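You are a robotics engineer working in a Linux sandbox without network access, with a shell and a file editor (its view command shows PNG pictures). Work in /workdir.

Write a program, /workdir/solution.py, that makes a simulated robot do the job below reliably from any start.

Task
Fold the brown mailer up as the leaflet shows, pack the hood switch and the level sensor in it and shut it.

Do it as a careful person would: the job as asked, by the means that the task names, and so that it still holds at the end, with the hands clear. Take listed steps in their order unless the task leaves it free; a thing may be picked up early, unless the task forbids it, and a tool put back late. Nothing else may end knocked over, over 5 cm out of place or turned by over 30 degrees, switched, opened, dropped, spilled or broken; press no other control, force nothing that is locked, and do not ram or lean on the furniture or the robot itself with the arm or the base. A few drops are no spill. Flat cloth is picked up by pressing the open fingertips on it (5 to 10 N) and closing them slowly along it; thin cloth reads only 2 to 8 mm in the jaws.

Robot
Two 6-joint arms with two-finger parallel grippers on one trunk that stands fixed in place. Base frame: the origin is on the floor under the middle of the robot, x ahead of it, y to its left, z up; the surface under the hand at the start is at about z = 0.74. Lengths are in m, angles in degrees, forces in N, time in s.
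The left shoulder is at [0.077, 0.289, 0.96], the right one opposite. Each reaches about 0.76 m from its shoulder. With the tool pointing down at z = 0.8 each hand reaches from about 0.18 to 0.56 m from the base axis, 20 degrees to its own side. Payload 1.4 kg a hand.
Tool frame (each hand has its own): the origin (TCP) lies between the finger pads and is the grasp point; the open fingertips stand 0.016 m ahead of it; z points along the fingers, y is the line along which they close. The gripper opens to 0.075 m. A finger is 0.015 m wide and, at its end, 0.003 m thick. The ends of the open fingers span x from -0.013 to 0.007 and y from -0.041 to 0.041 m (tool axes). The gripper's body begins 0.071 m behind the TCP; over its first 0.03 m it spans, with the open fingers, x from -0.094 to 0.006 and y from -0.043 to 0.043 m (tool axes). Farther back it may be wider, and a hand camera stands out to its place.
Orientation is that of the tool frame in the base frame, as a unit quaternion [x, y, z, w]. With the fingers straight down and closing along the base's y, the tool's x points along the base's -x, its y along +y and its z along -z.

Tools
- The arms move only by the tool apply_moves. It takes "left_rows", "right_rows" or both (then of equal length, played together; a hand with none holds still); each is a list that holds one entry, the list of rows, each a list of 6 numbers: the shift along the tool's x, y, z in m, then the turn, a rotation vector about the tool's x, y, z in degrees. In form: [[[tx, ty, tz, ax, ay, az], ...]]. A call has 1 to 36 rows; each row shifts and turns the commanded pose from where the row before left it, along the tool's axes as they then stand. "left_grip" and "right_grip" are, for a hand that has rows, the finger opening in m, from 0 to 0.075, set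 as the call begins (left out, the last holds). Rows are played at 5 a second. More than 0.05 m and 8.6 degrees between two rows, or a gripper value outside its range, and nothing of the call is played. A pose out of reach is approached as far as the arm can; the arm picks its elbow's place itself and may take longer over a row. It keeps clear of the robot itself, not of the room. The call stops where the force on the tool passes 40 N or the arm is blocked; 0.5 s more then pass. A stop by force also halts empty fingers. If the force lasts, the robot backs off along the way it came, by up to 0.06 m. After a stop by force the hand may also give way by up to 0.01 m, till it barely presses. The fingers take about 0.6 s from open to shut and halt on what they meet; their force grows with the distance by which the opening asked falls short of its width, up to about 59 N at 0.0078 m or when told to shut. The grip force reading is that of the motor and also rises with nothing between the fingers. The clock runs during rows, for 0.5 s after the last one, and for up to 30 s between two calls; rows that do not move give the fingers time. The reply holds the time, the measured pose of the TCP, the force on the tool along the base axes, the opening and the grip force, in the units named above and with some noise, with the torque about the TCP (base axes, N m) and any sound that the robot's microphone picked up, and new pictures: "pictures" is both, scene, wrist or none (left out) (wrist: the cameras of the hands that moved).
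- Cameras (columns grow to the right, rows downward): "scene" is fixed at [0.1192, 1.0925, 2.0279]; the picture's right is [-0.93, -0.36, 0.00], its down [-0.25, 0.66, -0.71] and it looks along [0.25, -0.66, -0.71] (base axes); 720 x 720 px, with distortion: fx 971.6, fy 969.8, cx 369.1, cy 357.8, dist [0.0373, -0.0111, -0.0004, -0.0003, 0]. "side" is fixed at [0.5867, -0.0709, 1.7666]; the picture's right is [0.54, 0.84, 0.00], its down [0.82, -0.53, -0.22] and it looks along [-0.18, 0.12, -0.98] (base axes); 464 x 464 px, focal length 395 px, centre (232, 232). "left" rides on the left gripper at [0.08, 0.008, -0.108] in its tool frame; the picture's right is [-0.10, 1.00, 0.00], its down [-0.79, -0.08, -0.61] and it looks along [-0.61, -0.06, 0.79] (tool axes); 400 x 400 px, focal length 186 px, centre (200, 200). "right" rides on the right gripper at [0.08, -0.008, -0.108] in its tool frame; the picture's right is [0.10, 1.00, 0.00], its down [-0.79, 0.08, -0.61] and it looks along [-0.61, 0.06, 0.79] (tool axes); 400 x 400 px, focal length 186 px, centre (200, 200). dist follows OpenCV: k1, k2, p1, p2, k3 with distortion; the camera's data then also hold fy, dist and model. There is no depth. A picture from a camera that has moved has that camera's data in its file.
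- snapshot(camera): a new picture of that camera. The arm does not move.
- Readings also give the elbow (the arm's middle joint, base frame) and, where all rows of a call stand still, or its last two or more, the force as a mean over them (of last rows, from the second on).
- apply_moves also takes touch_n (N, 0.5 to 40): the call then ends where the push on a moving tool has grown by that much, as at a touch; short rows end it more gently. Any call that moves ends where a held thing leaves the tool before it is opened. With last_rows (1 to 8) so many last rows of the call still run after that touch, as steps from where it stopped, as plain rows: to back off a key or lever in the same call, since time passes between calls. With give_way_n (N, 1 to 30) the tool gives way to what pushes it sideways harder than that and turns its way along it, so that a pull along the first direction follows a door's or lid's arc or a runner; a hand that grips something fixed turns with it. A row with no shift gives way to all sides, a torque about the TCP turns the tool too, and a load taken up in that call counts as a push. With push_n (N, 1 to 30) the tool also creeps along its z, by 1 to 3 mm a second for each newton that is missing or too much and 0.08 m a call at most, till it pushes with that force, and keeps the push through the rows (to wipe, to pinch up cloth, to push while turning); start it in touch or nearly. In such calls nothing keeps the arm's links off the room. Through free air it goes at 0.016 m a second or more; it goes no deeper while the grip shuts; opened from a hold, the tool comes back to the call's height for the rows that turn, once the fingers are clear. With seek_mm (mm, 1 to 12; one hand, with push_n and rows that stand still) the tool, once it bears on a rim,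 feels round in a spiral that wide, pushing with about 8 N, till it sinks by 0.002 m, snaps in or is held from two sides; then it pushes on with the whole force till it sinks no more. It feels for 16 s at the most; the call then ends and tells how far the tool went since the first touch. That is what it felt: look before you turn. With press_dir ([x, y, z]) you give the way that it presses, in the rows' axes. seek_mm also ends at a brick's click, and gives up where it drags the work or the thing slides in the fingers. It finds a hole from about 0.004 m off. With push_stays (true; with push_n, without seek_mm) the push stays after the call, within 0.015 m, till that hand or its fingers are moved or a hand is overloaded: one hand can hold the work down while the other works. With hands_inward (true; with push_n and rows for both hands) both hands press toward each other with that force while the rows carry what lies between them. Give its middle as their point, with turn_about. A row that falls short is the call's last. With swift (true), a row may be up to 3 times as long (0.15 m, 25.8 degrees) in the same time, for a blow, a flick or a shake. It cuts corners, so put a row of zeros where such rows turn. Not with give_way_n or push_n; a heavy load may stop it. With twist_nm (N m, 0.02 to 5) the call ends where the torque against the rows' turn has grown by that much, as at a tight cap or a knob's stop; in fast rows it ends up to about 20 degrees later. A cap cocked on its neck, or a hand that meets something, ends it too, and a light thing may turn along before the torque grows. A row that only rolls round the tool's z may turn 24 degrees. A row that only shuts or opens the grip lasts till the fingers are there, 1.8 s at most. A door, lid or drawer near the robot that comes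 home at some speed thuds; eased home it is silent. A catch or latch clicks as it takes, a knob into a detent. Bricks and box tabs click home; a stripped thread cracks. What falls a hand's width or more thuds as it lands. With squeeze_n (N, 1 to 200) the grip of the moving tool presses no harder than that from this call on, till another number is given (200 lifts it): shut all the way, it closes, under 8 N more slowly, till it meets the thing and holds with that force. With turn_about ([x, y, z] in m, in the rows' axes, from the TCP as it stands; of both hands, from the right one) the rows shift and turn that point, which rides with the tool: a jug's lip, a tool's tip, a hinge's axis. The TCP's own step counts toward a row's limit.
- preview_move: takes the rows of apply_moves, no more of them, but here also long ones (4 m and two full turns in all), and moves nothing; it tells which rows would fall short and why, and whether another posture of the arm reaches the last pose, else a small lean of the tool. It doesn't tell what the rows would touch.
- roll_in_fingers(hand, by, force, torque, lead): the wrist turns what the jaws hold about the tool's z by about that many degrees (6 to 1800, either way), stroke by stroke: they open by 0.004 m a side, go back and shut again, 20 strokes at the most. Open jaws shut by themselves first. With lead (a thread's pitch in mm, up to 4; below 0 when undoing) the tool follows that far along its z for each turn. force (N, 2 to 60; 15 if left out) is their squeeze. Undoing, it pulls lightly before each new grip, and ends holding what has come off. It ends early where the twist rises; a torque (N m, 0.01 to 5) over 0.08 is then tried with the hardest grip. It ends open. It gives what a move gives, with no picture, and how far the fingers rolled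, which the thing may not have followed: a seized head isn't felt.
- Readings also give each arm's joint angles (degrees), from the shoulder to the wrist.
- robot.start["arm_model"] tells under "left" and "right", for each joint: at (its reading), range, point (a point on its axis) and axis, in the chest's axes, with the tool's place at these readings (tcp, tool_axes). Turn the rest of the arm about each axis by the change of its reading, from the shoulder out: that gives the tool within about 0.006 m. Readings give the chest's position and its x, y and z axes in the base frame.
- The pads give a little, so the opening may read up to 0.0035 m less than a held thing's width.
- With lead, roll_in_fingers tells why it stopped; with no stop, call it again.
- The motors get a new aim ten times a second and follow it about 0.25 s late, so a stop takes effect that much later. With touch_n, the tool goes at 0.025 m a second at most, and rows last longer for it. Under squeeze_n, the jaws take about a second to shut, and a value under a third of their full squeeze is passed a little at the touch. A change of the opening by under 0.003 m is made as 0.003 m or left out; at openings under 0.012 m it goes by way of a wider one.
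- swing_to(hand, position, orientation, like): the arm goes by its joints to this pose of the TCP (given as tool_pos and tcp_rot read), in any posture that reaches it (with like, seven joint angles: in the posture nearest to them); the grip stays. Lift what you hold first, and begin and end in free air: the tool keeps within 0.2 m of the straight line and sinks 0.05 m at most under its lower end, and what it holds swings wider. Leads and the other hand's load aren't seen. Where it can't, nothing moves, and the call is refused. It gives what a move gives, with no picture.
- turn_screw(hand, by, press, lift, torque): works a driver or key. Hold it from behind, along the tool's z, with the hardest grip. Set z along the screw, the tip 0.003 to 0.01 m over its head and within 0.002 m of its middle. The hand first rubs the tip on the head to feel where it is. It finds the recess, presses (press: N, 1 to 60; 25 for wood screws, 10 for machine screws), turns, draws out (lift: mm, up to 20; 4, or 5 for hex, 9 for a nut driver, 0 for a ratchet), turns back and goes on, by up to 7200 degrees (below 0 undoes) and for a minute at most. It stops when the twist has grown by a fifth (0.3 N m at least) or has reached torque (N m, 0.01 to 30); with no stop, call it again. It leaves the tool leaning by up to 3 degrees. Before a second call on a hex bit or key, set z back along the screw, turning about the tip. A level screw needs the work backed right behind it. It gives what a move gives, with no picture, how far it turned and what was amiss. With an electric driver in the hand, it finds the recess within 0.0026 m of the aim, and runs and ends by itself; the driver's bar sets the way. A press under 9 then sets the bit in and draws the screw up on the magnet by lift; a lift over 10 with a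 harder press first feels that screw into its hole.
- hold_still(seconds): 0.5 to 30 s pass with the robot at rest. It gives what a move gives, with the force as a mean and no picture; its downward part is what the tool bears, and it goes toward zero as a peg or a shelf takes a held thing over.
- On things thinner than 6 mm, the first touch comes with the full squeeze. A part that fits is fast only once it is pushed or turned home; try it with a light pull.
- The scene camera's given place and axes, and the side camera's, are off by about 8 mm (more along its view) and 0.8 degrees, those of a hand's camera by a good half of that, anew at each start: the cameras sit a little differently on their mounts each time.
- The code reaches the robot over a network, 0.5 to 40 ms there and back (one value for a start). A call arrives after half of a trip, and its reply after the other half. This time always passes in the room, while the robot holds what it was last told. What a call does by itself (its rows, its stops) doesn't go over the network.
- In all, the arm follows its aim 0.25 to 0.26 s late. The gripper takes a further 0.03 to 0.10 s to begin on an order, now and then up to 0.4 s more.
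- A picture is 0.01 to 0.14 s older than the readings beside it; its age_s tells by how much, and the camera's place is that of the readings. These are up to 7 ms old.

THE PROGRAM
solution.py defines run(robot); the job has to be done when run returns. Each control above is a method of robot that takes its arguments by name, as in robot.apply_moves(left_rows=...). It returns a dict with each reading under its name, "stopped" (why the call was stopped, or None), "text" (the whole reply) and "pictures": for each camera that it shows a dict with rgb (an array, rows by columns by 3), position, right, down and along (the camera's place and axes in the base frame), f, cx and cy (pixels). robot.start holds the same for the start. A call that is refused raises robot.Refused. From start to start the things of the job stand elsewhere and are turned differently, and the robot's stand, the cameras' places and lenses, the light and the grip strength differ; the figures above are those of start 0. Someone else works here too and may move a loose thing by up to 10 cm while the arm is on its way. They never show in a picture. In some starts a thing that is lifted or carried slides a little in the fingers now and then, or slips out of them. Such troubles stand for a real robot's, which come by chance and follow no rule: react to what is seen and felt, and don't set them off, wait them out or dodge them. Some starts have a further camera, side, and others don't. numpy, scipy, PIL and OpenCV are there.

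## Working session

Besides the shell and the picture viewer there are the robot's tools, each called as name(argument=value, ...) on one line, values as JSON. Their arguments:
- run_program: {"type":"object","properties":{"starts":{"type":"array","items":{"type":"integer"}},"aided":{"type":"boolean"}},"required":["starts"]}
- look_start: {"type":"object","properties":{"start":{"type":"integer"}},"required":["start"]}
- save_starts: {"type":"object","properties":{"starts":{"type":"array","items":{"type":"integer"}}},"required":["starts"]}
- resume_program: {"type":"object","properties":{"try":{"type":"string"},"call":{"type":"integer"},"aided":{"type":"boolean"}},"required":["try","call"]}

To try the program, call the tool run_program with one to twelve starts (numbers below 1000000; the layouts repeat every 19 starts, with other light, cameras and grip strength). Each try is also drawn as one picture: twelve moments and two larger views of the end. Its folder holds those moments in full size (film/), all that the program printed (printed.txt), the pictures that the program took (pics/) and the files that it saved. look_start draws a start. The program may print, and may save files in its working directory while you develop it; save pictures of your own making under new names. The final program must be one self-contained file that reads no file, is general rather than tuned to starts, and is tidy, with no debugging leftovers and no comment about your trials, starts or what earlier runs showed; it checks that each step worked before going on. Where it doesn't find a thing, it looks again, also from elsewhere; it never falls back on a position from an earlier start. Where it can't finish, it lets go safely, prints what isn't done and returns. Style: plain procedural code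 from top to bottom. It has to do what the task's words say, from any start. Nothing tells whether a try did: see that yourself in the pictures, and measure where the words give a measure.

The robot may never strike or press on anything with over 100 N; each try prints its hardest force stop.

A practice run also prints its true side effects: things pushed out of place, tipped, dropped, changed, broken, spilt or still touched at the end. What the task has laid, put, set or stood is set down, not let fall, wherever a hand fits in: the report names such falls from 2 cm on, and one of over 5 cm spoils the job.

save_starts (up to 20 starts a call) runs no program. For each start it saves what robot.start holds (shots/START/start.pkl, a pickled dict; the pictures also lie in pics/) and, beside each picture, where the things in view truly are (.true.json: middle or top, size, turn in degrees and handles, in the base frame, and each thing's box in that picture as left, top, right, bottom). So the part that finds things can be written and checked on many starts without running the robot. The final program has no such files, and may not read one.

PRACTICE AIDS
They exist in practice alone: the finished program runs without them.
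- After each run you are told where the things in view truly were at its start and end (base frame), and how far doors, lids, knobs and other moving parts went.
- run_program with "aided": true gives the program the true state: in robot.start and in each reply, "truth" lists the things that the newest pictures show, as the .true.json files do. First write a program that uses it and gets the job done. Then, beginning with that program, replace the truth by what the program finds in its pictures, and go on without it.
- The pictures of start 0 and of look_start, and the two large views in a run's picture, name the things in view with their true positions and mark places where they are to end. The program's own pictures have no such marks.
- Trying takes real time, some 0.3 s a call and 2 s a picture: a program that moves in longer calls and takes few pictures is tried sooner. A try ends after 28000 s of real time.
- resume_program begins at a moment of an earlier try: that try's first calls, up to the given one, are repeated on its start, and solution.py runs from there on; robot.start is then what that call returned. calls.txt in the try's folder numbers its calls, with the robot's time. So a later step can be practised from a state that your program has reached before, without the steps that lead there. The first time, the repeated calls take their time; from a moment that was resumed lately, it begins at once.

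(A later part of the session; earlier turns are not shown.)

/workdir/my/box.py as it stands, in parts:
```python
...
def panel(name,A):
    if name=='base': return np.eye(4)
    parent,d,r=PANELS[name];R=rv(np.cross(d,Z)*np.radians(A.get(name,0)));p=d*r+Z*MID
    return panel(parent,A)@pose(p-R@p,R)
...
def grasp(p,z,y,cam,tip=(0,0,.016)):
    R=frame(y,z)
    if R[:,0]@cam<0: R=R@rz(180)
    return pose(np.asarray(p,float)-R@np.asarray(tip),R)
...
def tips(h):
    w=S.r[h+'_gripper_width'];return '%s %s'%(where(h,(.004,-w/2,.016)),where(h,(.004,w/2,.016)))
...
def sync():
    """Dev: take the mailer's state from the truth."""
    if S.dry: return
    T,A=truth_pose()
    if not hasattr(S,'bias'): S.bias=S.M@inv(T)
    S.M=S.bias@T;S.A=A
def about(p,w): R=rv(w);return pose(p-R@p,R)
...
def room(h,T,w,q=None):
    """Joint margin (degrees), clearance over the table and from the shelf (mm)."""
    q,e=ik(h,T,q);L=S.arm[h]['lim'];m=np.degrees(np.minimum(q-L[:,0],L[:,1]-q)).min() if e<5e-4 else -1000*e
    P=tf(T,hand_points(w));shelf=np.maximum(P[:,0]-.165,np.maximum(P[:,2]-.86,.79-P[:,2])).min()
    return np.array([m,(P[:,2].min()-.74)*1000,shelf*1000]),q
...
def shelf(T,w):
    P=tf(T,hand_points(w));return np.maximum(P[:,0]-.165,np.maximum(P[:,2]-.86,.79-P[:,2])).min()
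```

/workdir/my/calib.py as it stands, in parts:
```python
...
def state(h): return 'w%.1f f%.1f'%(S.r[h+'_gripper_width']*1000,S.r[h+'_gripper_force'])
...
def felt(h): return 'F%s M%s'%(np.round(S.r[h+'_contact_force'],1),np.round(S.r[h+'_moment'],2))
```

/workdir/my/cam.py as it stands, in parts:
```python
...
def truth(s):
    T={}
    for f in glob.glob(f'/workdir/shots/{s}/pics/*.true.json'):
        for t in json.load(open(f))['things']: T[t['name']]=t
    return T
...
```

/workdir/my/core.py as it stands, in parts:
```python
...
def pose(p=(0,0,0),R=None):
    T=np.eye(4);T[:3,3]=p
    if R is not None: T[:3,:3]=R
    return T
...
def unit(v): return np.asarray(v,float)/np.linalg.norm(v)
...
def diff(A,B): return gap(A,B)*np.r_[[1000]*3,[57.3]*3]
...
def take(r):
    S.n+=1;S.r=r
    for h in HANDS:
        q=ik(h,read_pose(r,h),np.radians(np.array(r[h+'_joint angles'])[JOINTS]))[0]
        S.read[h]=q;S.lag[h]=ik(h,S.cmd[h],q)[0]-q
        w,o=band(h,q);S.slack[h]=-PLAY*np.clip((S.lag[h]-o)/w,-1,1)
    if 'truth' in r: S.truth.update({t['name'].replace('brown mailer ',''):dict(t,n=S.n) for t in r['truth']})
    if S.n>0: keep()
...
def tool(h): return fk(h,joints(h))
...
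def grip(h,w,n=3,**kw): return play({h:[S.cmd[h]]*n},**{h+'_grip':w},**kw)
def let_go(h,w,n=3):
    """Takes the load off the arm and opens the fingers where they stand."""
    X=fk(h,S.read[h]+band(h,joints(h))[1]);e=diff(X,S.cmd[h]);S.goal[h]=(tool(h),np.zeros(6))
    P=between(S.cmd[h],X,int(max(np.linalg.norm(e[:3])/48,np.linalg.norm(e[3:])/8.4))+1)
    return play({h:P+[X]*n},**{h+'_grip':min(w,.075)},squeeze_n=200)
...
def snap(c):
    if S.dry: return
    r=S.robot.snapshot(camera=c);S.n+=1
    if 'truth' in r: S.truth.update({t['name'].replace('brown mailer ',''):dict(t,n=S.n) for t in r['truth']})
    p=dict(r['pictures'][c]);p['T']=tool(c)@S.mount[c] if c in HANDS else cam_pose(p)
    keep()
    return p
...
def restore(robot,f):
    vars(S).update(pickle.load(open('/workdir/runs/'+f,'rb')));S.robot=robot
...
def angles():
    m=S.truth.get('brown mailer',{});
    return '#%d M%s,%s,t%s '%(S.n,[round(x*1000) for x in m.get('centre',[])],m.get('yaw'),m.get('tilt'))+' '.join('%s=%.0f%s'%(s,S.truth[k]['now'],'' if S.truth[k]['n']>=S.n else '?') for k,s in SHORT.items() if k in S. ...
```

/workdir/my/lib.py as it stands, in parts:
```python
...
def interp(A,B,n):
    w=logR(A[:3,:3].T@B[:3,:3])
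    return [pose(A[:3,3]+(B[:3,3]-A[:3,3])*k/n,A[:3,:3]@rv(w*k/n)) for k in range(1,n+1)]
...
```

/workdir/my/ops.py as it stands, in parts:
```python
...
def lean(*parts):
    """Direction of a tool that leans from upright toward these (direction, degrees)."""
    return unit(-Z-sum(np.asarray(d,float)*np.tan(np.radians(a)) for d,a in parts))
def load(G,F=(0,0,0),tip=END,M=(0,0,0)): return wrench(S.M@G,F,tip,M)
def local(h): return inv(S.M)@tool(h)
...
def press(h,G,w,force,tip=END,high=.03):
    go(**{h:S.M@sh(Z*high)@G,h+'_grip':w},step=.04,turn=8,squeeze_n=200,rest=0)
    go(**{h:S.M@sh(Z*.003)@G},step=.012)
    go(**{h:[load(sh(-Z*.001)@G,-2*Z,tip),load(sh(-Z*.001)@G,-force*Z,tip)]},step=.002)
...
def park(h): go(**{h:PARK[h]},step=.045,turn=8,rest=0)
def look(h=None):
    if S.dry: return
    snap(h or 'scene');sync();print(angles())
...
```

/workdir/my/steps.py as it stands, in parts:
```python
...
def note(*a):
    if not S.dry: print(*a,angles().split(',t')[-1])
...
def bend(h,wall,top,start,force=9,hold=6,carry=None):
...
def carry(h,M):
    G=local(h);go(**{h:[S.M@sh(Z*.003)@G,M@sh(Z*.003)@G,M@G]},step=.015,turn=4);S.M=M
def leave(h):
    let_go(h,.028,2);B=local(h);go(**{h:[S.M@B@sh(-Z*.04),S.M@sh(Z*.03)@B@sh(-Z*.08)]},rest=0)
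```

```bash
cd /workdir; cat >> my/steps.py <<'E'
def item_grasp(h,p,across,t=0):
    """Tool pose over a thing at p, closing along that direction."""
    home=unit((np.array([.06,.3*SIDE[h],0])-p)*[1,1,0]);cam=np.cross(Z,across);cam*=np.sign(cam@home)
    return grasp(p,lean((cam,t)),across,cam,(.002,0,.016))
def shift_item(h,name,to):
    t=S.truth[name];p=np.r_[t['centre'][:2],.744];across=np.r_[cs(t['yaw']+90),0];G=item_grasp(h,p,across)
    go(**{h:sh(Z*.06)@G,h+'_grip':.072},step=.045,turn=8,squeeze_n=200,rest=0);go(**{h:G},step=.015)
    grip(h,0,n=5,squeeze_n=20);note(state(h))
    H=item_grasp(h,np.r_[to,.744],np.r_[cs(0),0]*0+across)
    go(**{h:[sh(Z*.03)@G,sh(Z*.03)@H]},step=.025,rest=0);go(**{h:H},step=.01);note(state(h))
    let_go(h,.072,2);go(**{h:sh(Z*.08)@H},rest=0)
E
cat > solution.py <<'E'
import sys; sys.path.insert(0,'/workdir/my')
from steps import *
def run(robot):
    restore(robot,'040_start13/st/60.pkl');sync();h='left'
    print(S.truth['level sensor'])
    shift_item('right','level sensor',[.36,-.45]);park('right')
    bend(h,'back',146,42)
    carry(h,pose([.395,-.06,S.M[2,3]],rz(8)));note('carried')
    leave(h);look(h);look()
if __name__=='__main__': dry(run)
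E
python solution.py
```

```text
{'name': 'level sensor', 'centre': [0.442, -0.24, 0.748], 'size': [0.068, 0.048, 0.017], 'yaw': -94.0, 'tilt': 0, 'foot_top_z': [0.74, 0.757], 'n': 60}
STUCK IK right 0.0014 [   8.   29.  115.   37.   90. -118.]
right margins [140.  75.  62.  26.  88.   7.] shelf 118
```

```bash
cd /workdir; python - <<'E'
s=open('my/steps.py').read()
s=s.replace("H=item_grasp(h,np.r_[to,.744],np.r_[cs(0),0]*0+across)","H=sh(np.r_[to-p[:2],0])@G")
open('my/steps.py','w').write(s)
E
sed -i '/print(S.truth/d' solution.py; python solution.py
```

```text
left margins [125.  72.  22.  25.  35.  43.] shelf 7
right margins [129.  75.  53.  24.  88.  13.] shelf 115
```

resume_program(try="runs/040_start13", call=60, aided=true)

```text
start 13: the program ran to its end; ended at 147 s after 25 calls; force stops 0; side effects: none; picture: runs/041_start13/film.png
truly, at the start (base frame, m): brown mailer middle [0.34, -0.037, 0.741], turned -93.0 degrees; hood switch middle [0.396, 0.359, 0.748], turned -58.0 degrees; brown mailer inside top [0.344, -0.037, 0.743], turned -93.0 degrees; level sensor middle [0.442, -0.24, 0.748], turned -94.0 degrees; brown mailer right wall top middle [0.332, -0.184, 0.741], turned to -0.0 degrees (shut 90.0, open 0.0); brown mailer right outer wall middle [0.334, -0.153, 0.741], turned to -0.0 degrees (shut 90.0, open 0.0); brown mailer right inner wall middle [0.331, -0.214, 0.741], turned to -0.0 degrees (shut 90.0, open 0.0); brown mailer right back ear middle [0.409, -0.147, 0.741], turned to 0.0 degrees (shut 90.0, open 0.0); brown mailer right front ear middle [0.259, -0.139, 0.741], turned to -0.0 degrees (shut 90.0, open 0.0); brown mailer right lid wing middle [0.486, -0.142, 0.741], turned to 0.0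 degrees (shut 90.0, open 0.0); brown mailer back wall middle [0.417, -0.041, 0.741], turned to -0.0 degrees (shut 90.0, open 0.0); brown mailer left front ear middle [0.271, 0.073, 0.741], turned to -0.0 degrees (shut 90.0, open 0.0); brown mailer front wall middle [0.264, -0.033, 0.741], turned to 0.0 degrees (shut 90.0, open 0.0); brown mailer left outer wall middle [0.346, 0.079, 0.741], turned to -0.0 degrees (shut 90.0, open 0.0); brown mailer left wall top middle [0.348, 0.11, 0.741], turned to -0.0 degrees (shut 90.0, open 0.0); brown mailer left inner wall middle [0.349, 0.139, 0.741], turned to -0.0 degrees (shut 90.0, open 0.0)
truly, at the end (base frame, m): brown mailer middle [0.413, -0.069, 0.741], turned -71.0 degrees; hood switch middle [0.396, 0.359, 0.748], turned -58.0 degrees; brown mailer inside top [0.417, -0.068, 0.743], turned -71.0 degrees; level sensor middle [0.362, -0.448, 0.748], turned -95.0 degrees; brown mailer left lid wing middle [0.451, 0.045, 0.842], turned to -18.3 degrees (shut 90.0, open 0.0); brown mailer left back ear middle [0.431, 0.049, 0.767], turned to -2.7 degrees (shut 90.0, open 0.0); brown mailer left inner wall middle [0.356, 0.098, 0.743], turned to -0.1 degrees (shut 90.0, open 0.0); brown mailer left wall top middle [0.366, 0.07, 0.742], turned to -0.0 degrees (shut 90.0, open 0.0); brown mailer left outer wall middle [0.376, 0.041, 0.742], turned to 0.8 degrees (shut 90.0, open 0.0); brown mailer lid middle [0.475, -0.048, 0.843], turned to 0.8 degrees (shut 90.0, open 0.0); brown mailer tuck flap middle [0.486, -0.044, 0.913], turned to -0.0 degrees (shut 90.0, open 0.0); brown mailer left front ear middle [0.308, 0.007, 0.742], turned to 1.0 degrees (shut 90.0, open 0.0); brown mailer back wall middle [0.464, -0.052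, 0.769], turned to 80.0 degrees (shut 90.0, open 0.0); brown mailer right front ear middle [0.376, -0.194, 0.742], turned to 1.3 degrees (shut 90.0, open 0.0); mailer leaflet middle [0.7, 0.161, 0.873], turned -87.0 degrees; brown mailer front wall middle [0.341, -0.093, 0.742], turned to 0.2 degrees (shut 90.0, open 0.0)
truly, parts that move: brown mailer right wall top turns from 90 (shut) to 0 (open) degrees: -0 at the start, -0 to 0.2 on the way, 0.1 at the end; brown mailer right outer wall turns from 90 (shut) to 0 (open) degrees: -0 at the start, -0 to -0 on the way, -0 at the end; brown mailer right inner wall turns from 90 (shut) to 0 (open) degrees: -0 at the start, -0.1 to -0 on the way, -0.1 at the end; brown mailer right back ear turns from 90 (shut) to 0 (open) degrees: 0 at the start, -8.3 to 0 on the way, -8.3 at the end; brown mailer right front ear turns from 90 (shut) to 0 (open) degrees: -0 at the start, -0 to 1.3 on the way, 1.3 at the end; brown mailer right lid wing turns from 90 (shut) to 0 (open) degrees: 0 at the start, 0 to 0 on the way, 0 at the end; brown mailer back wall turns from 90 (shut) to 0 (open) degrees: -0 at the start, -0 to 144.1 on the way, 80 at the end; brown mailer left front ear turns from 90 (shut) to 0 (open) degrees: -0 at the start, -0 to 1.3 on the way, 1 at the end
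w46.4 f15.9 0 B=22 lbe=19
w46.4 f16.4 0 B=21 lbe=19 lo=1
at [-2.  -0.3 -2.1  0.   0.5 -0.2] 0 B=21 lbe=19 lo=1
w2.2 f53.9 44.3 0 B=41 lfe=1 lbe=25 lo=1 lid=1
72 72.3 w2.2 f53.3 [ 5.  6. -9.  2. -0.  2.] 0 B=70 lfe=1 lbe=27 lid=1
96 93.8 w2.2 f54.2 [-5.  7. -7.  1.  3.  1.] 2 B=93 lfe=1 lbe=16 lo=-2 lw=-3
121 116.0 w2.2 f53.9 [-28.   2. -13.   1.   6.  -5.] 0 B=116 lfe=1 lbe=-16 lid=2 lw=-32
146 142.2 w2.2 f53.7 [-19.  -3. -10.  -0.   5.  -3.] 0 B=141 lfe=1 lbe=-20 lid=3 lw=-36
err 3.0 0 B=141 lfe=1 lbe=-20 lid=3 lw=-36
err 0.7 0 B=143 lfe=1 lbe=-19 lid=4 lw=-35
held 146.0 F[-0.7  1.2 12.8] M[-0.56  1.1  -0.21] 0 B=144 lfe=1 lbe=-20 lid=4 lw=-36
back 85.3 3 B=82 lfe=1 rfe=1 lbe=-7 lid=3 lw=-27
carried 5 B=82 lfe=1 rfe=1? lbe=-7 rbe=-8 lid=3 lw=-27
#84 M[413, -69, 741],-71.0,t0 B=80 lfe=1 rfe=1 lbe=-3 rbe=-8? lo=1 lid=1 lw=-18
#85 M[413, -69, 741],-71.0,t0 B=80 lfe=1 rfe=1 lbe=-3 rbe=-8? lo=1 lid=1 lw=-18
```

View /workdir/runs/041_start13/film.png

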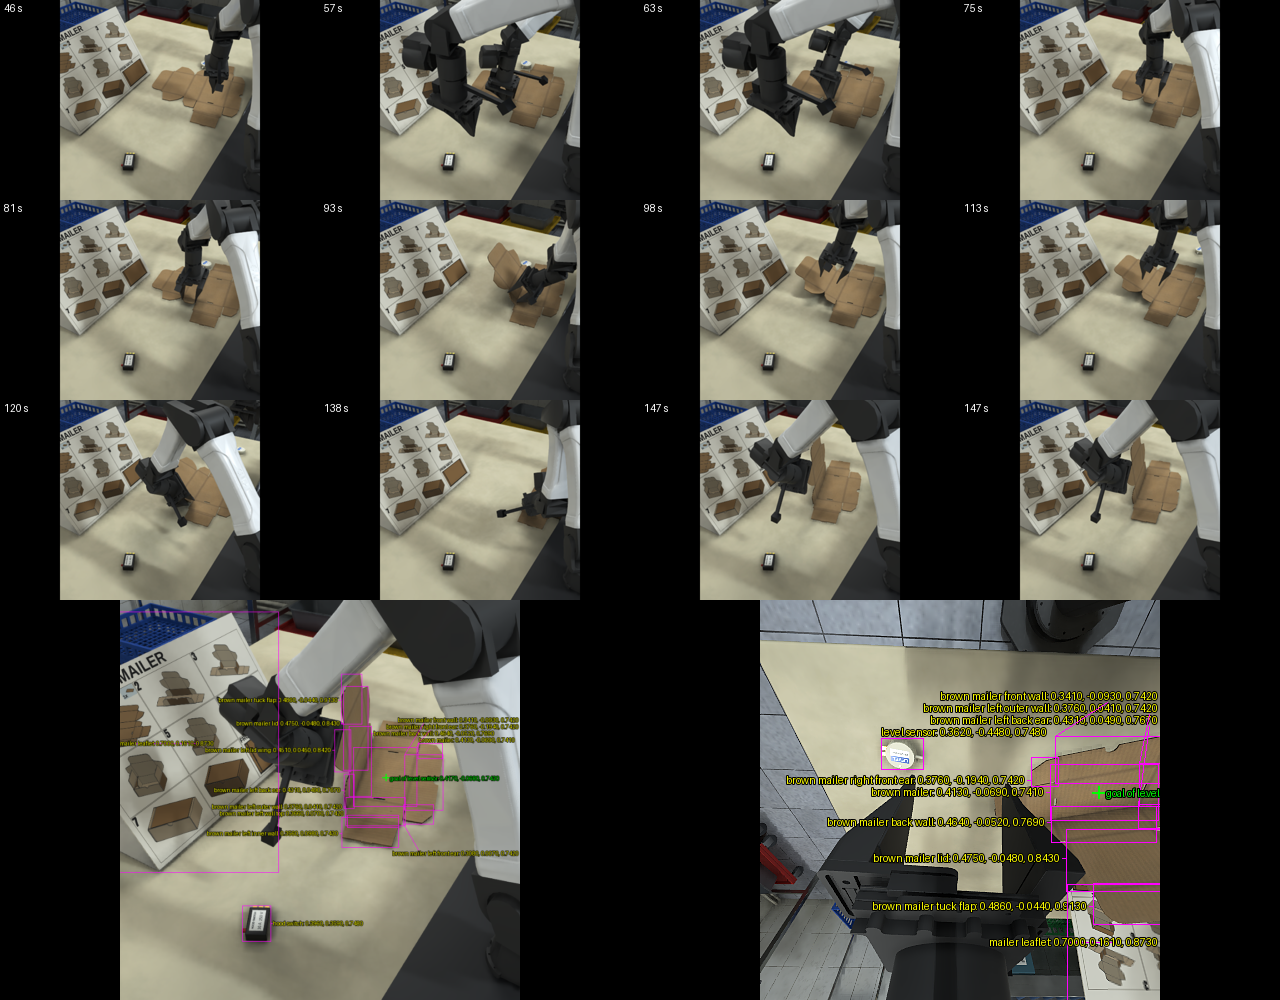

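```bash
cd /workdir; ls runs/041_start13/film runs/041_start13/pics; python - <<'E'
import cv2,numpy as np,glob
f=sorted(glob.glob('/workdir/runs/041_start13/film/*'))
a=cv2.imread(f[8]);print(a.shape)
ims=[cv2.resize(cv2.imread(x)[100:600,130:630],(600,600),interpolation=cv2.INTER_CUBIC) for x in (f[1],f[8])]
p=sorted(glob.glob('/workdir/runs/041_start13/pics/*.png'))
ims+=[cv2.resize(cv2.imread(p[0]),(600,600),interpolation=cv2.INTER_CUBIC),cv2.resize(cv2.imread(p[1])[150:600,200:650],(600,600),interpolation=cv2.INTER_CUBIC)]
im=np.vstack([np.hstack(ims[:2]),np.hstack(ims[2:])]);im=(255*(im/255.)**.6).astype(np.uint8)
cv2.imwrite('/workdir/my/a.png',im)
E
```

```text
runs/041_start13/film:
00_46s.png
01_57s.png
02_63s.png
03_75s.png
04_81s.png
05_93s.png
06_98s.png
07_113s.png
08_120s.png
09_138s.png
10_147s.png
11_147s.png

runs/041_start13/pics:
079_scene.json
079_scene.png
109_left.json
109_left.png
110_scene.json
110_scene.png
(400, 640, 3)
```

View /workdir/my/a.png

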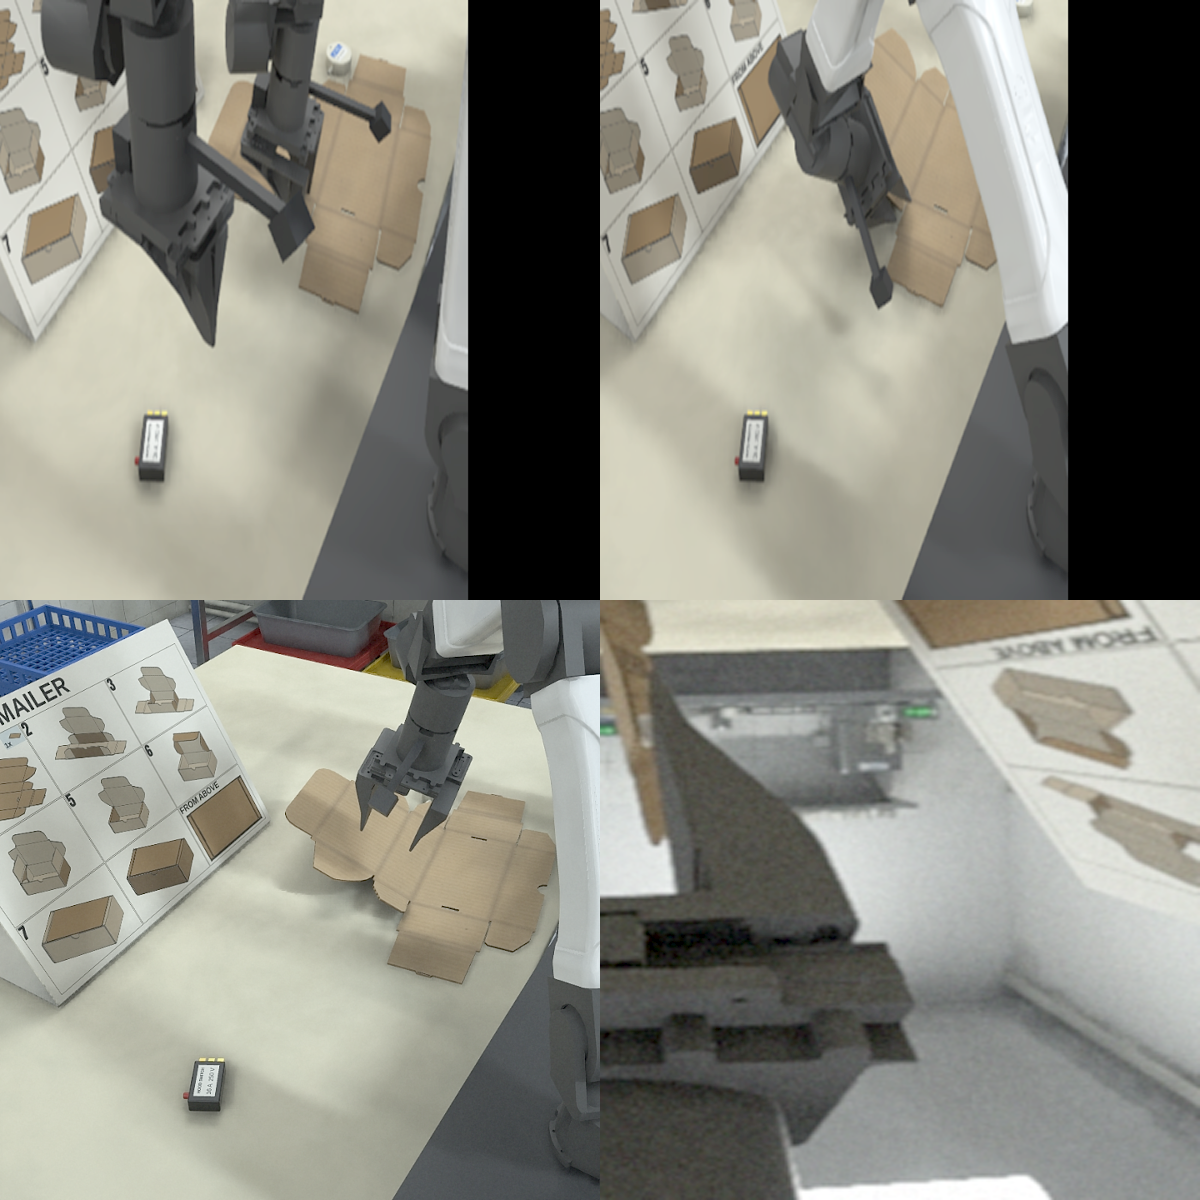

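```bash
cd /workdir; cat > my/steps.py <<'E'
from ops import *
KEEP=.61;YIELD=10
def note(*a):
    if not S.dry: print(*a,angles().split(',t')[-1])
def wait(t):
    if not S.dry: take(S.robot.hold_still(seconds=t))
def expect(name,a):
    if S.dry: S.A[name]=a
def lift_ear(h,side,wall,top=36,force=24,squeeze=11):
    out=Y*SIDE[side];k=np.cross(out,Z);p=PANELS[wall][1]*.073+out*.078+Z*.002;w=.057
    G=grasp(p+out*w/2,lean((-X,8)),out,-X,(.004,0,.016));tip=tf(inv(G),p)
    T=lambda a: about(p,k*np.radians(a))@G
    F=lambda a: load(T(a),-force*Z-out*5,tip,k*.1*np.clip(a/10,0,1))
    press(h,T(-2),w,force,tip,.02)
    go(**{h:F(-2),h+'_grip':.02},rest=4,squeeze_n=squeeze);note(state(h),tips(h))
    for b in np.linspace(-2,top,9)[1:].reshape(2,4):
        go(**{h:[F(a) for a in b]},turn=1.8,rest=0);note(tips(h),state(h))
    let_go(h,S.r[h+'_gripper_width']+.016,2)
    go(**{h:[S.M@sh(Z*.015+out*.004)@T(top*.8),S.M@sh(Z*.06)@T(top/3)]},rest=0);expect(side+' '+wall+' ear',18)
def raise_wall(h,wall,top,t,squeeze=25,force=10):
    out=Y*SIDE[h];d=PANELS[wall][1];k=np.cross(d,Z);v=.1-t*1e-4;p=d*.0515+out*v+Z*.002;hinge=d*.049+out*v+Z*MID
    G=grasp(p+d*.025,lean((out,t)),X,out,(.004+t*1e-4,0,.016));tip=tf(inv(G),hinge);G=about(p,k*np.radians(-1.5))@G
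    T=lambda a: about(hinge,k*np.radians(a))@G
    F=lambda a,m=1: load(T(a),-force*Z,tip,k*m*.38*min(1,a/12))
    press(h,T(0),.059,4,tip,.035);note('pressed',tips(h))
    grip(h,0.02,n=3,squeeze_n=squeeze);note(state(h),tips(h))
    go(**{h:[F(a) for a in np.linspace(0,top,9)]},turn=3,rest=0);note(tips(h),state(h))
    wait(4)
    rest=KEEP*(top-YIELD)
    go(**{h:F(rest+2,0)},turn=4)
    let_go(h,.06,2);B=local(h)
    go(**{h:S.M@B@sh(-Z*.04)},rest=0);expect(wall,rest)
def ear_grasp(h,wall,a,e,t=51,r=.020,v=.117):
    d=PANELS[wall][1];out=Y*SIDE[h];G=grasp(d*(.049+r)+out*v+Z*MID,-d-out*np.tan(np.radians(t)),Z,out)
    return panel(h+' '+wall+' ear',{wall:a,h+' '+wall+' ear':e})@G
def wall_angle(h,wall):
    n=local(h)[:3,1]*np.sign(ear_grasp(h,wall,0,0)[2,1]);return np.degrees(np.arctan2(-n@PANELS[wall][1],n[2]))%360
def bend(h,wall,top,start,force=7,hold=6):
    ear=h+' '+wall+' ear';a0=S.A[wall];e0=S.A[ear];d=PANELS[wall][1];k=np.cross(d,Z);start=max(start,a0)
    e=lambda a: np.interp(a,[start,max(88,start+5),120,147],[e0,min(e0,3),-12,-22])
    T=lambda a: ear_grasp(h,wall,a,e(a))
    G=T(start);G[:3,3]=(ear_grasp(h,wall,a0,e0)[:3,3]+G[:3,3])/2;hinge=d*.049+Y*SIDE[h]*.085
    F=lambda a,m: load(T(a),-force*Z*min(1,m/.2),tf(inv(T(a)),hinge),k*m)
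    go(**{h:[S.M@sh(Z*.04)@G@sh(-Z*.07),S.M@G@sh(-Z*.04)],h+'_grip':.034},step=.04,turn=8,squeeze_n=200,rest=0)
    go(**{h:S.M@G},step=.012);note('at',diff(local(h),G).round(1))
    grip(h,0,2);note(state(h),'%.1f'%wall_angle(h,wall))
    m=lambda a: min(.03*(a-a0),.38)+.15*np.clip((a-134)/12,0,1)
    for part in np.array_split(np.linspace(start,top,int((top-start)/5)+2),4):
        go(**{h:[F(a,m(a)) for a in part]},rest=0);note('%.0f %.1f'%(part[-1],wall_angle(h,wall)),state(h),diff(local(h),T(part[-1])).round(0))
    extra=0
    for i in range(3):
        wait(.5);err=top-wall_angle(h,wall);note('err %.1f'%err)
        if err<1: break
        extra+=err;go(**{h:F(top+extra,m(top))})
    wait(hold);note('held %.1f'%wall_angle(h,wall),felt(h))
    rest=KEEP*(top-YIELD)
    e=lambda a: np.interp(a,[rest,120,147],[-6,-12,-22])
    go(**{h:[F(a,m(top)*(a-rest)/(top-rest)) for a in np.linspace(top,rest,9)[1:]]},turn=8);note('back %.1f'%wall_angle(h,wall),diff(local(h),T(rest)).round(0))
    expect(wall,rest);expect(ear,-5)
    return T(rest)
def carry(h,G,M):
    go(**{h:[sh(Z*.002)@tool(h),M@sh(Z*.002)@G,M@G]},step=.015,turn=4);S.M=M
def leave(h):
    let_go(h,.028,2);B=local(h);go(**{h:[S.M@B@sh(-Z*.04),S.M@sh(Z*.03)@B@sh(-Z*.08)]},rest=0)
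def item_grasp(h,p,across,t=0):
    """Tool pose over a thing at p, closing along that direction."""
    home=unit((np.array([.06,.3*SIDE[h],0])-p)*[1,1,0]);cam=np.cross(Z,across);cam*=np.sign(cam@home)
    return grasp(p,lean((cam,t)),across,cam,(.002,0,.016))
def shift_item(h,name,to):
    t=S.truth[name];p=np.r_[t['centre'][:2],.744];across=np.r_[cs(t['yaw']+90),0];G=item_grasp(h,p,across)
    go(**{h:sh(Z*.06)@G,h+'_grip':.072},step=.045,turn=8,squeeze_n=200,rest=0);go(**{h:G},step=.015)
    grip(h,0,n=5,squeeze_n=20);note(state(h))
    H=sh(np.r_[to-p[:2],0])@G
    go(**{h:[sh(Z*.03)@G,sh(Z*.03)@H]},step=.025,rest=0);go(**{h:H},step=.01);note(state(h))
    let_go(h,.072,2);go(**{h:sh(Z*.08)@H},rest=0)
E
cat runs/041_start13/calls.txt | sed -n 60,72p | cut -c1-100
cat > solution.py <<'E'
import sys; sys.path.insert(0,'/workdir/my')
from steps import *
def run(robot):
    restore(robot,'041_start13/st/68.pkl');sync();h='left'
    G=bend(h,'back',151,42)
    carry(h,G,pose([.40,-.06,S.M[2,3]],rz(8)));note('carried')
    leave(h);look(h);park(h)
    lift_ear('right','left','front');look('right');park('right')
    if S.A['left front ear']<8: return
    raise_wall(h,'front',42,38);look(h)
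    G=bend(h,'front',151,52)
    carry(h,G,pose([.38,0,S.M[2,3]],rz(0)));note('carried')
    leave(h);look(h);look()
if __name__=='__main__': dry(run)
E
python solution.py
```

```text
60 97.9 s snapshot
61 100.9 s apply_moves
62 102.5 s apply_moves
63 105.8 s apply_moves
64 108.8 s apply_moves
65 110.1 s apply_moves
66 111.2 s apply_moves
67 112.6 s apply_moves
68 115.3 s apply_moves
69 118.4 s apply_moves
70 120.0 s apply_moves
71 121.9 s apply_moves
72 123.6 s apply_moves
left margins [121.  66.  13.  19.  32.  40.] shelf -2
right margins [121.  69.  56.  24.  62.  75.] shelf 8
```

```bash
cd /workdir; python - <<'E'
s=open('my/steps.py').read()
s=s.replace("""    if not S.dry: print(*a,angles().split(',t')[-1])
""","""    if not S.dry: print(*a,angles().split(',t')[-1]);return
    i=getattr(S,'seen',0);S.seen=len(S.cmds)
    m=min([shelf(T,w) for k,T,w in S.cmds[i:]]+[1])
    if m<.006: print('shelf %.0f at'%(m*1000),a[0])
""")
open('my/steps.py','w').write(s)
E
python solution.py
```

```text
shelf -2 at 151 151.0
left margins [121.  66.  13.  19.  32.  40.] shelf -2
right margins [121.  69.  56.  24.  62.  75.] shelf 8
```

```bash
cd /workdir; sed -i 's/120,147\],\[e0,min(e0,3),-12,-22\]/120,145,153],[e0,min(e0,3),-12,-21,-32]/; s/\[rest,120,147\],\[-6,-12,-22\]/[rest,120,145,153],[-8,-12,-21,-32]/' my/steps.py; python solution.py
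```

```text
left margins [122.  68.  13.  24.  35.  37.] shelf 9
right margins [121.  69.  56.  24.  62.  75.] shelf 8
```

resume_program(try="runs/041_start13", call=68, aided=true)

```text
start 13: the program ran to its end; ended at 221 s after 52 calls; force stops 0; side effects: none; picture: runs/042_start13/film.png
truly, at the start (base frame, m): brown mailer middle [0.34, -0.037, 0.741], turned -93.0 degrees; hood switch middle [0.396, 0.359, 0.748], turned -58.0 degrees; brown mailer inside top [0.344, -0.037, 0.743], turned -93.0 degrees; level sensor middle [0.442, -0.24, 0.748], turned -94.0 degrees; brown mailer right wall top middle [0.332, -0.184, 0.741], turned to -0.0 degrees (shut 90.0, open 0.0); brown mailer right outer wall middle [0.334, -0.153, 0.741], turned to -0.0 degrees (shut 90.0, open 0.0); brown mailer right inner wall middle [0.331, -0.214, 0.741], turned to -0.0 degrees (shut 90.0, open 0.0); brown mailer right back ear middle [0.409, -0.147, 0.741], turned to 0.0 degrees (shut 90.0, open 0.0); brown mailer right front ear middle [0.259, -0.139, 0.741], turned to -0.0 degrees (shut 90.0, open 0.0); brown mailer right lid wing middle [0.486, -0.142, 0.741], turned to 0.0 degrees (shut 90.0, open 0.0); brown mailer back wall middle [0.417, -0.041, 0.741], turned to -0.0 degrees (shut 90.0, open 0.0); brown mailer left front ear middle [0.271, 0.073, 0.741], turned to -0.0 degrees (shut 90.0, open 0.0); brown mailer front wall middle [0.264, -0.033, 0.741], turned to 0.0 degrees (shut 90.0, open 0.0); brown mailer left outer wall middle [0.346, 0.079, 0.741], turned to -0.0 degrees (shut 90.0, open 0.0); brown mailer left wall top middle [0.348, 0.11, 0.741], turned to -0.0 degrees (shut 90.0, open 0.0); brown mailer left inner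 wall middle [0.349, 0.139, 0.741], turned to -0.0 degrees (shut 90.0, open 0.0)
truly, at the end (base frame, m): brown mailer middle [0.372, -0.008, 0.741], turned -98.0 degrees; hood switch middle [0.396, 0.359, 0.748], turned -58.0 degrees; brown mailer inside top [0.375, -0.008, 0.743], turned -98.0 degrees; level sensor middle [0.362, -0.448, 0.748], turned -95.0 degrees; brown mailer left front ear middle [0.332, 0.105, 0.767], turned to -8.5 degrees (shut 90.0, open 0.0); brown mailer left inner wall middle [0.396, 0.167, 0.743], turned to 0.1 degrees (shut 90.0, open 0.0); brown mailer left wall top middle [0.392, 0.138, 0.742], turned to 0.5 degrees (shut 90.0, open 0.0); brown mailer left outer wall middle [0.388, 0.107, 0.742], turned to 0.7 degrees (shut 90.0, open 0.0); brown mailer left back ear middle [0.44, 0.09, 0.767], turned to -2.1 degrees (shut 90.0, open 0.0); brown mailer left lid wing middle [0.459, 0.076, 0.841], turned to -22.1 degrees (shut 90.0, open 0.0); brown mailer front wall middle [0.32, 0.0, 0.769], turned to 84.0 degrees (shut 90.0, open 0.0); brown mailer lid middle [0.438, -0.017, 0.842], turned to -0.1 degrees (shut 90.0, open 0.0); brown mailer back wall middle [0.425, -0.015, 0.769], turned to 79.7 degrees (shut 90.0, open 0.0); brown mailer tuck flap middle [0.451, -0.019, 0.912], turned to -0.0 degrees (shut 90.0, open 0.0); brown mailer right inner wall middle [0.347, -0.183, 0.742], turned to -0.1 degrees (shut 90.0, open 0.0); brown mailer right lid wing middle [0.425, -0.113, 0.843], turned to 0.0 degrees (shut 90.0, open 0.0)
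truly, parts that move: brown mailer right wall top turns from 90 (shut) to 0 (open) degrees: -0 at the start, -0 to 0.2 on the way, 0.2 at the end; brown mailer right outer wall turns from 90 (shut) to 0 (open) degrees: -0 at the start, -0 to 0.7 on the way, 0.1 at the end; brown mailer right inner wall turns from 90 (shut) to 0 (open) degrees: -0 at the start, -0.1 to -0 on the way, -0.1 at the end; brown mailer right back ear turns from 90 (shut) to 0 (open) degrees: 0 at the start, -9.2 to 0 on the way, -9.2 at the end; brown mailer right front ear turns from 90 (shut) to 0 (open) degrees: -0 at the start, -25.1 to 1.3 on the way, -10.5 at the end; brown mailer right lid wing turns from 90 (shut) to 0 (open) degrees: 0 at the start, 0 to 0 on the way, 0 at the end; brown mailer back wall turns from 90 (shut) to 0 (open) degrees: -0 at the start, -0 to 145.3 on the way, 79.7 at the end; brown mailer left front ear turns from 90 (shut) to 0 (open) degrees: -0 at the start, -27.6 to 38 on the way, -8.5 at the end
 F=1 B=66 lbe=19 lw=-1
96 96.5 w2.2 f54.1 [ 2. -4.  6. -2.  0. -0.] 3 F=1 B=96 lbe=10 lw=-9
126 124.5 w2.2 f54.0 [-17.  -7.  -2.  -2.   3.  -4.] 0 F=1 B=125 lbe=-17 lid=0 lw=-33
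151 149.9 w2.2 f54.1 [ -8. -14.   6.  -4.   3.  -2.] 6 F=6 B=143 lbe=-26 lo=1 lid=2 lw=-40
err 0.5 7 F=6 B=143 lbe=-27 lo=1 lid=2 lw=-41
held 150.6 F[-1.9  1.5  4.9] M[-0.64  0.62 -0.02] 5 F=5 B=145 lbe=-28 lo=1 lid=2 lw=-42
back 87.8 [ 8. -6.  7. -2. -2. -0.] 3 F=1 B=89 lfe=1 lbe=-16 lo=1 lid=1 lw=-29
carried 2 F=1 B=87 lfe=1 lbe=1 rbe=-9 lo=1 lid=1 lw=-22
#82 M[392, -55, 741],-92.0,t0 F=1? B=85 lfe=1 lbe=-2 rbe=-9? lid=0 lw=-22
w52.2 f14.6 [-75.   74.8   0.9] [-75.  126.9  -1.5] 0 B=84 lfe=2 rfe=1 lbe=-2 rbe=-9? ro=0 lid=0 lw=-22
[-76.5  72.4   0.1] [-76.3 121.7  13.7] w51.1 f9.5 0 B=84 lfe=24 rfe=1 lbe=-2 rbe=-9? ro=0 lid=0 lw=-22
[-76.9  74.7  -0.3] [-76.6 113.5  22.4] w45.0 f8.2 0 B=84 lfe=38 rfe=1 lbe=-2 rbe=-9? ro=0 lw=-22
#92 M[394, -60, 742],-91.0,t0 B=83 lfe=14 rfe=1 lbe=-2 rbe=-9? lw=-22
pressed [-108.7   93.7    2.1] [-49.7  93.6   3.1] 0 B=83 lfe=12 rfe=1 lbe=-2 rbe=-9? lw=-22
w47.5 f20.8 [-99.8  93.    1.9] [-52.4  92.9   3.3] 0 B=83 lfe=12 rfe=1 lbe=-2 rbe=-9? lw=-22
[-84.1  91.9  40. ] [-47.8  92.1   9.4] w47.5 f27.0 2 F=39 B=89 lfe=12 rfe=1 lbe=-2 rbe=-9? lo=1 lid=-12 lw=-24
#103 M[399, -62, 741],-91.0,t0 F=18 B=84 lfe=12 rfe=1 lbe=-2 rbe=-9? lid=-1 lw=-22
at [ 1.2 -0.2 -0.9 -0.2  0.1 -0.1] 0 F=18 B=84 lfe=13 rfe=1 lbe=-2 rbe=-9? lid=-1 lw=-22
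w2.2 f54.1 48.2 3 F=44 B=80 lfe=10 rfe=1 lbe=-2 rbe=-9? lo=1 lw=-22
77 77.7 w2.2 f54.6 [ 1.  0.  1. -1.  1.  0.] 0 F=77 B=80 lfe=8 rfe=1 lbe=-2 rbe=-9? lo=1 lw=-22
102 102.3 w2.2 f54.3 [ 2.  1.  1. -2.  1.  0.] 0 F=102 B=80 lfe=-1 rfe=1 lbe=-2 rbe=-9? lo=1 lw=-22
126 127.4 w2.2 f54.2 [ 3.  1.  1. -1.  1.  1.] 0 F=127 B=80 lfe=-12 rfe=1 lbe=-2 rbe=-9? lo=1 lw=-22
151 147.6 w2.5 f53.7 [12. -4.  4. -3. -4. -1.] 2 F=143 B=80 lfe=-23 rfe=-8 lbe=-2 rbe=-9? lo=1 lw=-22
err 2.5 2 F=143 B=80 lfe=-24 rfe=-13 lbe=-2 rbe=-9? lo=2 lw=-22
err -0.0 4 F=144 B=80 lfe=-26 rfe=-18 lbe=-2 rbe=-9? lo=2 lw=-22
held 151.0 F[-5.   1.1 10.4] M[-0.47 -0.68 -0.04] 2 F=146 B=80 lfe=-28 rfe=-25 lbe=-2 rbe=-9? lo=2 lw=-22
back 85.9 [ 0.  1.  2.  0. -0. -0.] 3 F=86 B=80 lfe=-2 rfe=-10 lbe=-2 rbe=-9? lo=3 lt=0 lw=-22
carried 2 F=84 B=80 lfe=-16 rfe=-10 lbe=-2 rbe=-9? lo=2 lt=0 lw=-22
#119 M[372, -8, 741],-98.0,t0 F=84 B=80 lfe=-8 rfe=-10? lbe=-2 rbe=-9? lo=1 lt=0 lw=-22
#120 M[372, -8, 741],-98.0,t0 F=84 B=80 lfe=-8 rfe=-10? lbe=-2 rbe=-9? lo=1 lt=0 lw=-22
```

```bash
cd /workdir; cat > solution.py <<'E'
import sys; sys.path.insert(0,'/workdir/my')
from steps import *
def run(robot):
    restore(robot,'042_start13/st/120.pkl');sync()
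    park('left')
    C=pose([.28,-.05,1.0],np.c_[X,-Z,Y]);R=pose((0,0,0),rx(-25))@pose((0,0,0),C[:3,:3]);C[:3,:3]=R[:3,:3]
    best=None
    for roll in range(0,360,15):
        T=C@pose((0,0,0),rz(roll))@inv(S.mount['right']);m=room('right',T,0)[0]
        if best is None or min(m[0],m[2])>best[0]: best=(min(m[0],m[2]),T)
    print(best[0],best[1][:3,3]);go(right=best[1],step=.04,turn=8,right_grip=.075);out=[]
    for az,w in((0,0.),(-90,0.),(-90,.06),(-45,.06)):
        go(left=pose([.28,.17,.86],rz(az)@DOWN),left_grip=w,step=.04,turn=8,rest=4);p=snap('right');out.append((p,tool('left'),w))
    if not S.dry: pickle.dump(out,open('views.pkl','wb'))
if __name__=='__main__': dry(run)
E
python solution.py
```

```text
61.31028784863998 [0.2815 0.0763 0.9389]
left margins [135.  79.  30.  24.  42.  50.] shelf 60
right margins [109.  82.  57.  23.  83.  78.] shelf 68
```

```bash
cd /workdir; sed -i 's/C=pose(\[.28,-.05,1.0\]/C=pose([.28,-.11,.99]/; s/rx(-25)/rx(-15)/; s/\[.28,.17,.86\]/[.28,.15,.87]/' solution.py; python solution.py
```

```text
60.53758398197907 [0.281  0.0249 0.9514]
left margins [132.  79.  30.  24.  42.  50.] shelf 60
right margins [120.  80.  56.  23.  74.  83.] shelf 81
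```

```bash
cd /workdir; sed -i 's/C=pose(\[.28,-.11,.99\]/C=pose([.28,-.15,.99]/' solution.py; python solution.py
```

```text
54.24254148601164 [ 0.281  -0.0151  0.9514]
left margins [132.  79.  30.  24.  42.  50.] shelf 60
right margins [124.  77.  53.  23.  71.  79.] shelf 76
```

resume_program(try="runs/042_start13", call=120, aided=true)

```text
start 13: the program crashed; ended at 215 s after 1 calls; force stops 0; side effects: returns box left front ear is still touched; returns box left inner is still touched; picture: runs/043_start13/film.png
truly, at the start (base frame, m): brown mailer middle [0.34, -0.037, 0.741], turned -93.0 degrees; hood switch middle [0.396, 0.359, 0.748], turned -58.0 degrees; brown mailer inside top [0.344, -0.037, 0.743], turned -93.0 degrees; level sensor middle [0.442, -0.24, 0.748], turned -94.0 degrees; brown mailer right wall top middle [0.332, -0.184, 0.741], turned to -0.0 degrees (shut 90.0, open 0.0); brown mailer right outer wall middle [0.334, -0.153, 0.741], turned to -0.0 degrees (shut 90.0, open 0.0); brown mailer right inner wall middle [0.331, -0.214, 0.741], turned to -0.0 degrees (shut 90.0, open 0.0); brown mailer right back ear middle [0.409, -0.147, 0.741], turned to 0.0 degrees (shut 90.0, open 0.0); brown mailer right front ear middle [0.259, -0.139, 0.741], turned to -0.0 degrees (shut 90.0, open 0.0); brown mailer right lid wing middle [0.486, -0.142, 0.741], turned to 0.0 degrees (shut 90.0, open 0.0); brown mailer back wall middle [0.417, -0.041, 0.741], turned to -0.0 degrees (shut 90.0, open 0.0); brown mailer left front ear middle [0.271, 0.073, 0.741], turned to -0.0 degrees (shut 90.0, open 0.0); brown mailer front wall middle [0.264, -0.033, 0.741], turned to 0.0 degrees (shut 90.0, open 0.0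); brown mailer left outer wall middle [0.346, 0.079, 0.741], turned to -0.0 degrees (shut 90.0, open 0.0); brown mailer left wall top middle [0.348, 0.11, 0.741], turned to -0.0 degrees (shut 90.0, open 0.0); brown mailer left inner wall middle [0.349, 0.139, 0.741], turned to -0.0 degrees (shut 90.0, open 0.0)
truly, at the end (base frame, m): brown mailer middle [0.447, -0.089, 0.746], turned -111.0 degrees; hood switch middle [0.396, 0.359, 0.748], turned -58.0 degrees; brown mailer inside top [0.451, -0.09, 0.748], turned -111.0 degrees; level sensor middle [0.362, -0.448, 0.748], turned -95.0 degrees; brown mailer left front ear middle [0.416, 0.037, 0.742], turned to -0.3 degrees (shut 90.0, open 0.0); brown mailer left outer wall middle [0.489, 0.019, 0.746], turned to -0.0 degrees (shut 90.0, open 0.0); brown mailer left wall top middle [0.5, 0.048, 0.746], turned to -0.7 degrees (shut 90.0, open 0.0); brown mailer left inner wall middle [0.511, 0.076, 0.745], turned to 0.2 degrees (shut 90.0, open 0.0); brown mailer front wall middle [0.376, -0.061, 0.742], turned to 6.6 degrees (shut 90.0, open 0.0); brown mailer left back ear middle [0.535, -0.009, 0.775], turned to -2.1 degrees (shut 90.0, open 0.0); brown mailer back wall middle [0.496, -0.108, 0.777], turned to 76.9 degrees (shut 90.0, open 0.0); brown mailer left lid wing middle [0.548, -0.026, 0.85], turned to -22.2 degrees (shut 90.0, open 0.0); brown mailer right front ear middle [0.339, -0.16, 0.743], turned to 1.2 degrees (shut 90.0, open 0.0); brown mailer lid middle [0.506, -0.112, 0.851], turned to -0.2 degrees (shut 90.0, open 0.0); brown mailer right inner wall middle [0.383, -0.254, 0.746], turned to -0.0 degrees (shut 90.0, open 0.0); brown mailer right lid wing middle [0.471, -0.202, 0.851],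 turned to 0.0 degrees (shut 90.0, open 0.0)
truly, parts that move: brown mailer right wall top turns from 90 (shut) to 0 (open) degrees: -0 at the start, -0 to 0.2 on the way, 0.1 at the end; brown mailer right outer wall turns from 90 (shut) to 0 (open) degrees: -0 at the start, -0 to 0.7 on the way, 0.1 at the end; brown mailer right inner wall turns from 90 (shut) to 0 (open) degrees: -0 at the start, -0.1 to -0 on the way, -0 at the end; brown mailer right back ear turns from 90 (shut) to 0 (open) degrees: 0 at the start, -9.2 to 0 on the way, -9.2 at the end; brown mailer right front ear turns from 90 (shut) to 0 (open) degrees: -0 at the start, -0 to 1.3 on the way, 1.2 at the end; brown mailer right lid wing turns from 90 (shut) to 0 (open) degrees: 0 at the start, 0 to 0 on the way, 0 at the end; brown mailer back wall turns from 90 (shut) to 0 (open) degrees: -0 at the start, -0 to 145.3 on the way, 76.9 at the end; brown mailer left front ear turns from 90 (shut) to 0 (open) degrees: -0 at the start, -0.7 to 38 on the way, -0.3 at the end
STOPPED 121 None ['left hand out of reach, approached as far as the arm can: row 1 (row 1: joint 4 at its end (1 is at the shoulder); short by 0.007 m and 3.0 degrees)']
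Traceback (most recent call last):
  File "solution.py", line 5, in run
    park('left')
    ~~~~^^^^^^^^
  File "/workdir/my/ops.py", line 18, in park
    def park(h): go(**{h:PARK[h]},step=.045,turn=8,rest=0)
                 ~~^^^^^^^^^^^^^^^^^^^^^^^^^^^^^^^^^^^^^^^
  File "/workdir/my/core.py", line 134, in go
    return play({h:v+[v[-1]]*rest for h,v in P.items()},**kw)
  File "/workdir/my/core.py", line 109, in play
    if 'out of reach' in r['text']: raise Stuck('reach')
                                    ^^^^^^^^^^^^^^^^^^^^
core.Stuck: reach
```

```bash
cd /workdir; sed -i "s#042_start13/st/120.pkl#033_start13/st/31.pkl#" solution.py; python solution.py
```

```text
54.24254148601164 [ 0.281  -0.0151  0.9514]
left margins [125.  91.  54.  24.  86.  69.] shelf 47
right margins [124.  77.  51.  27.  71.  79.] shelf 78
```

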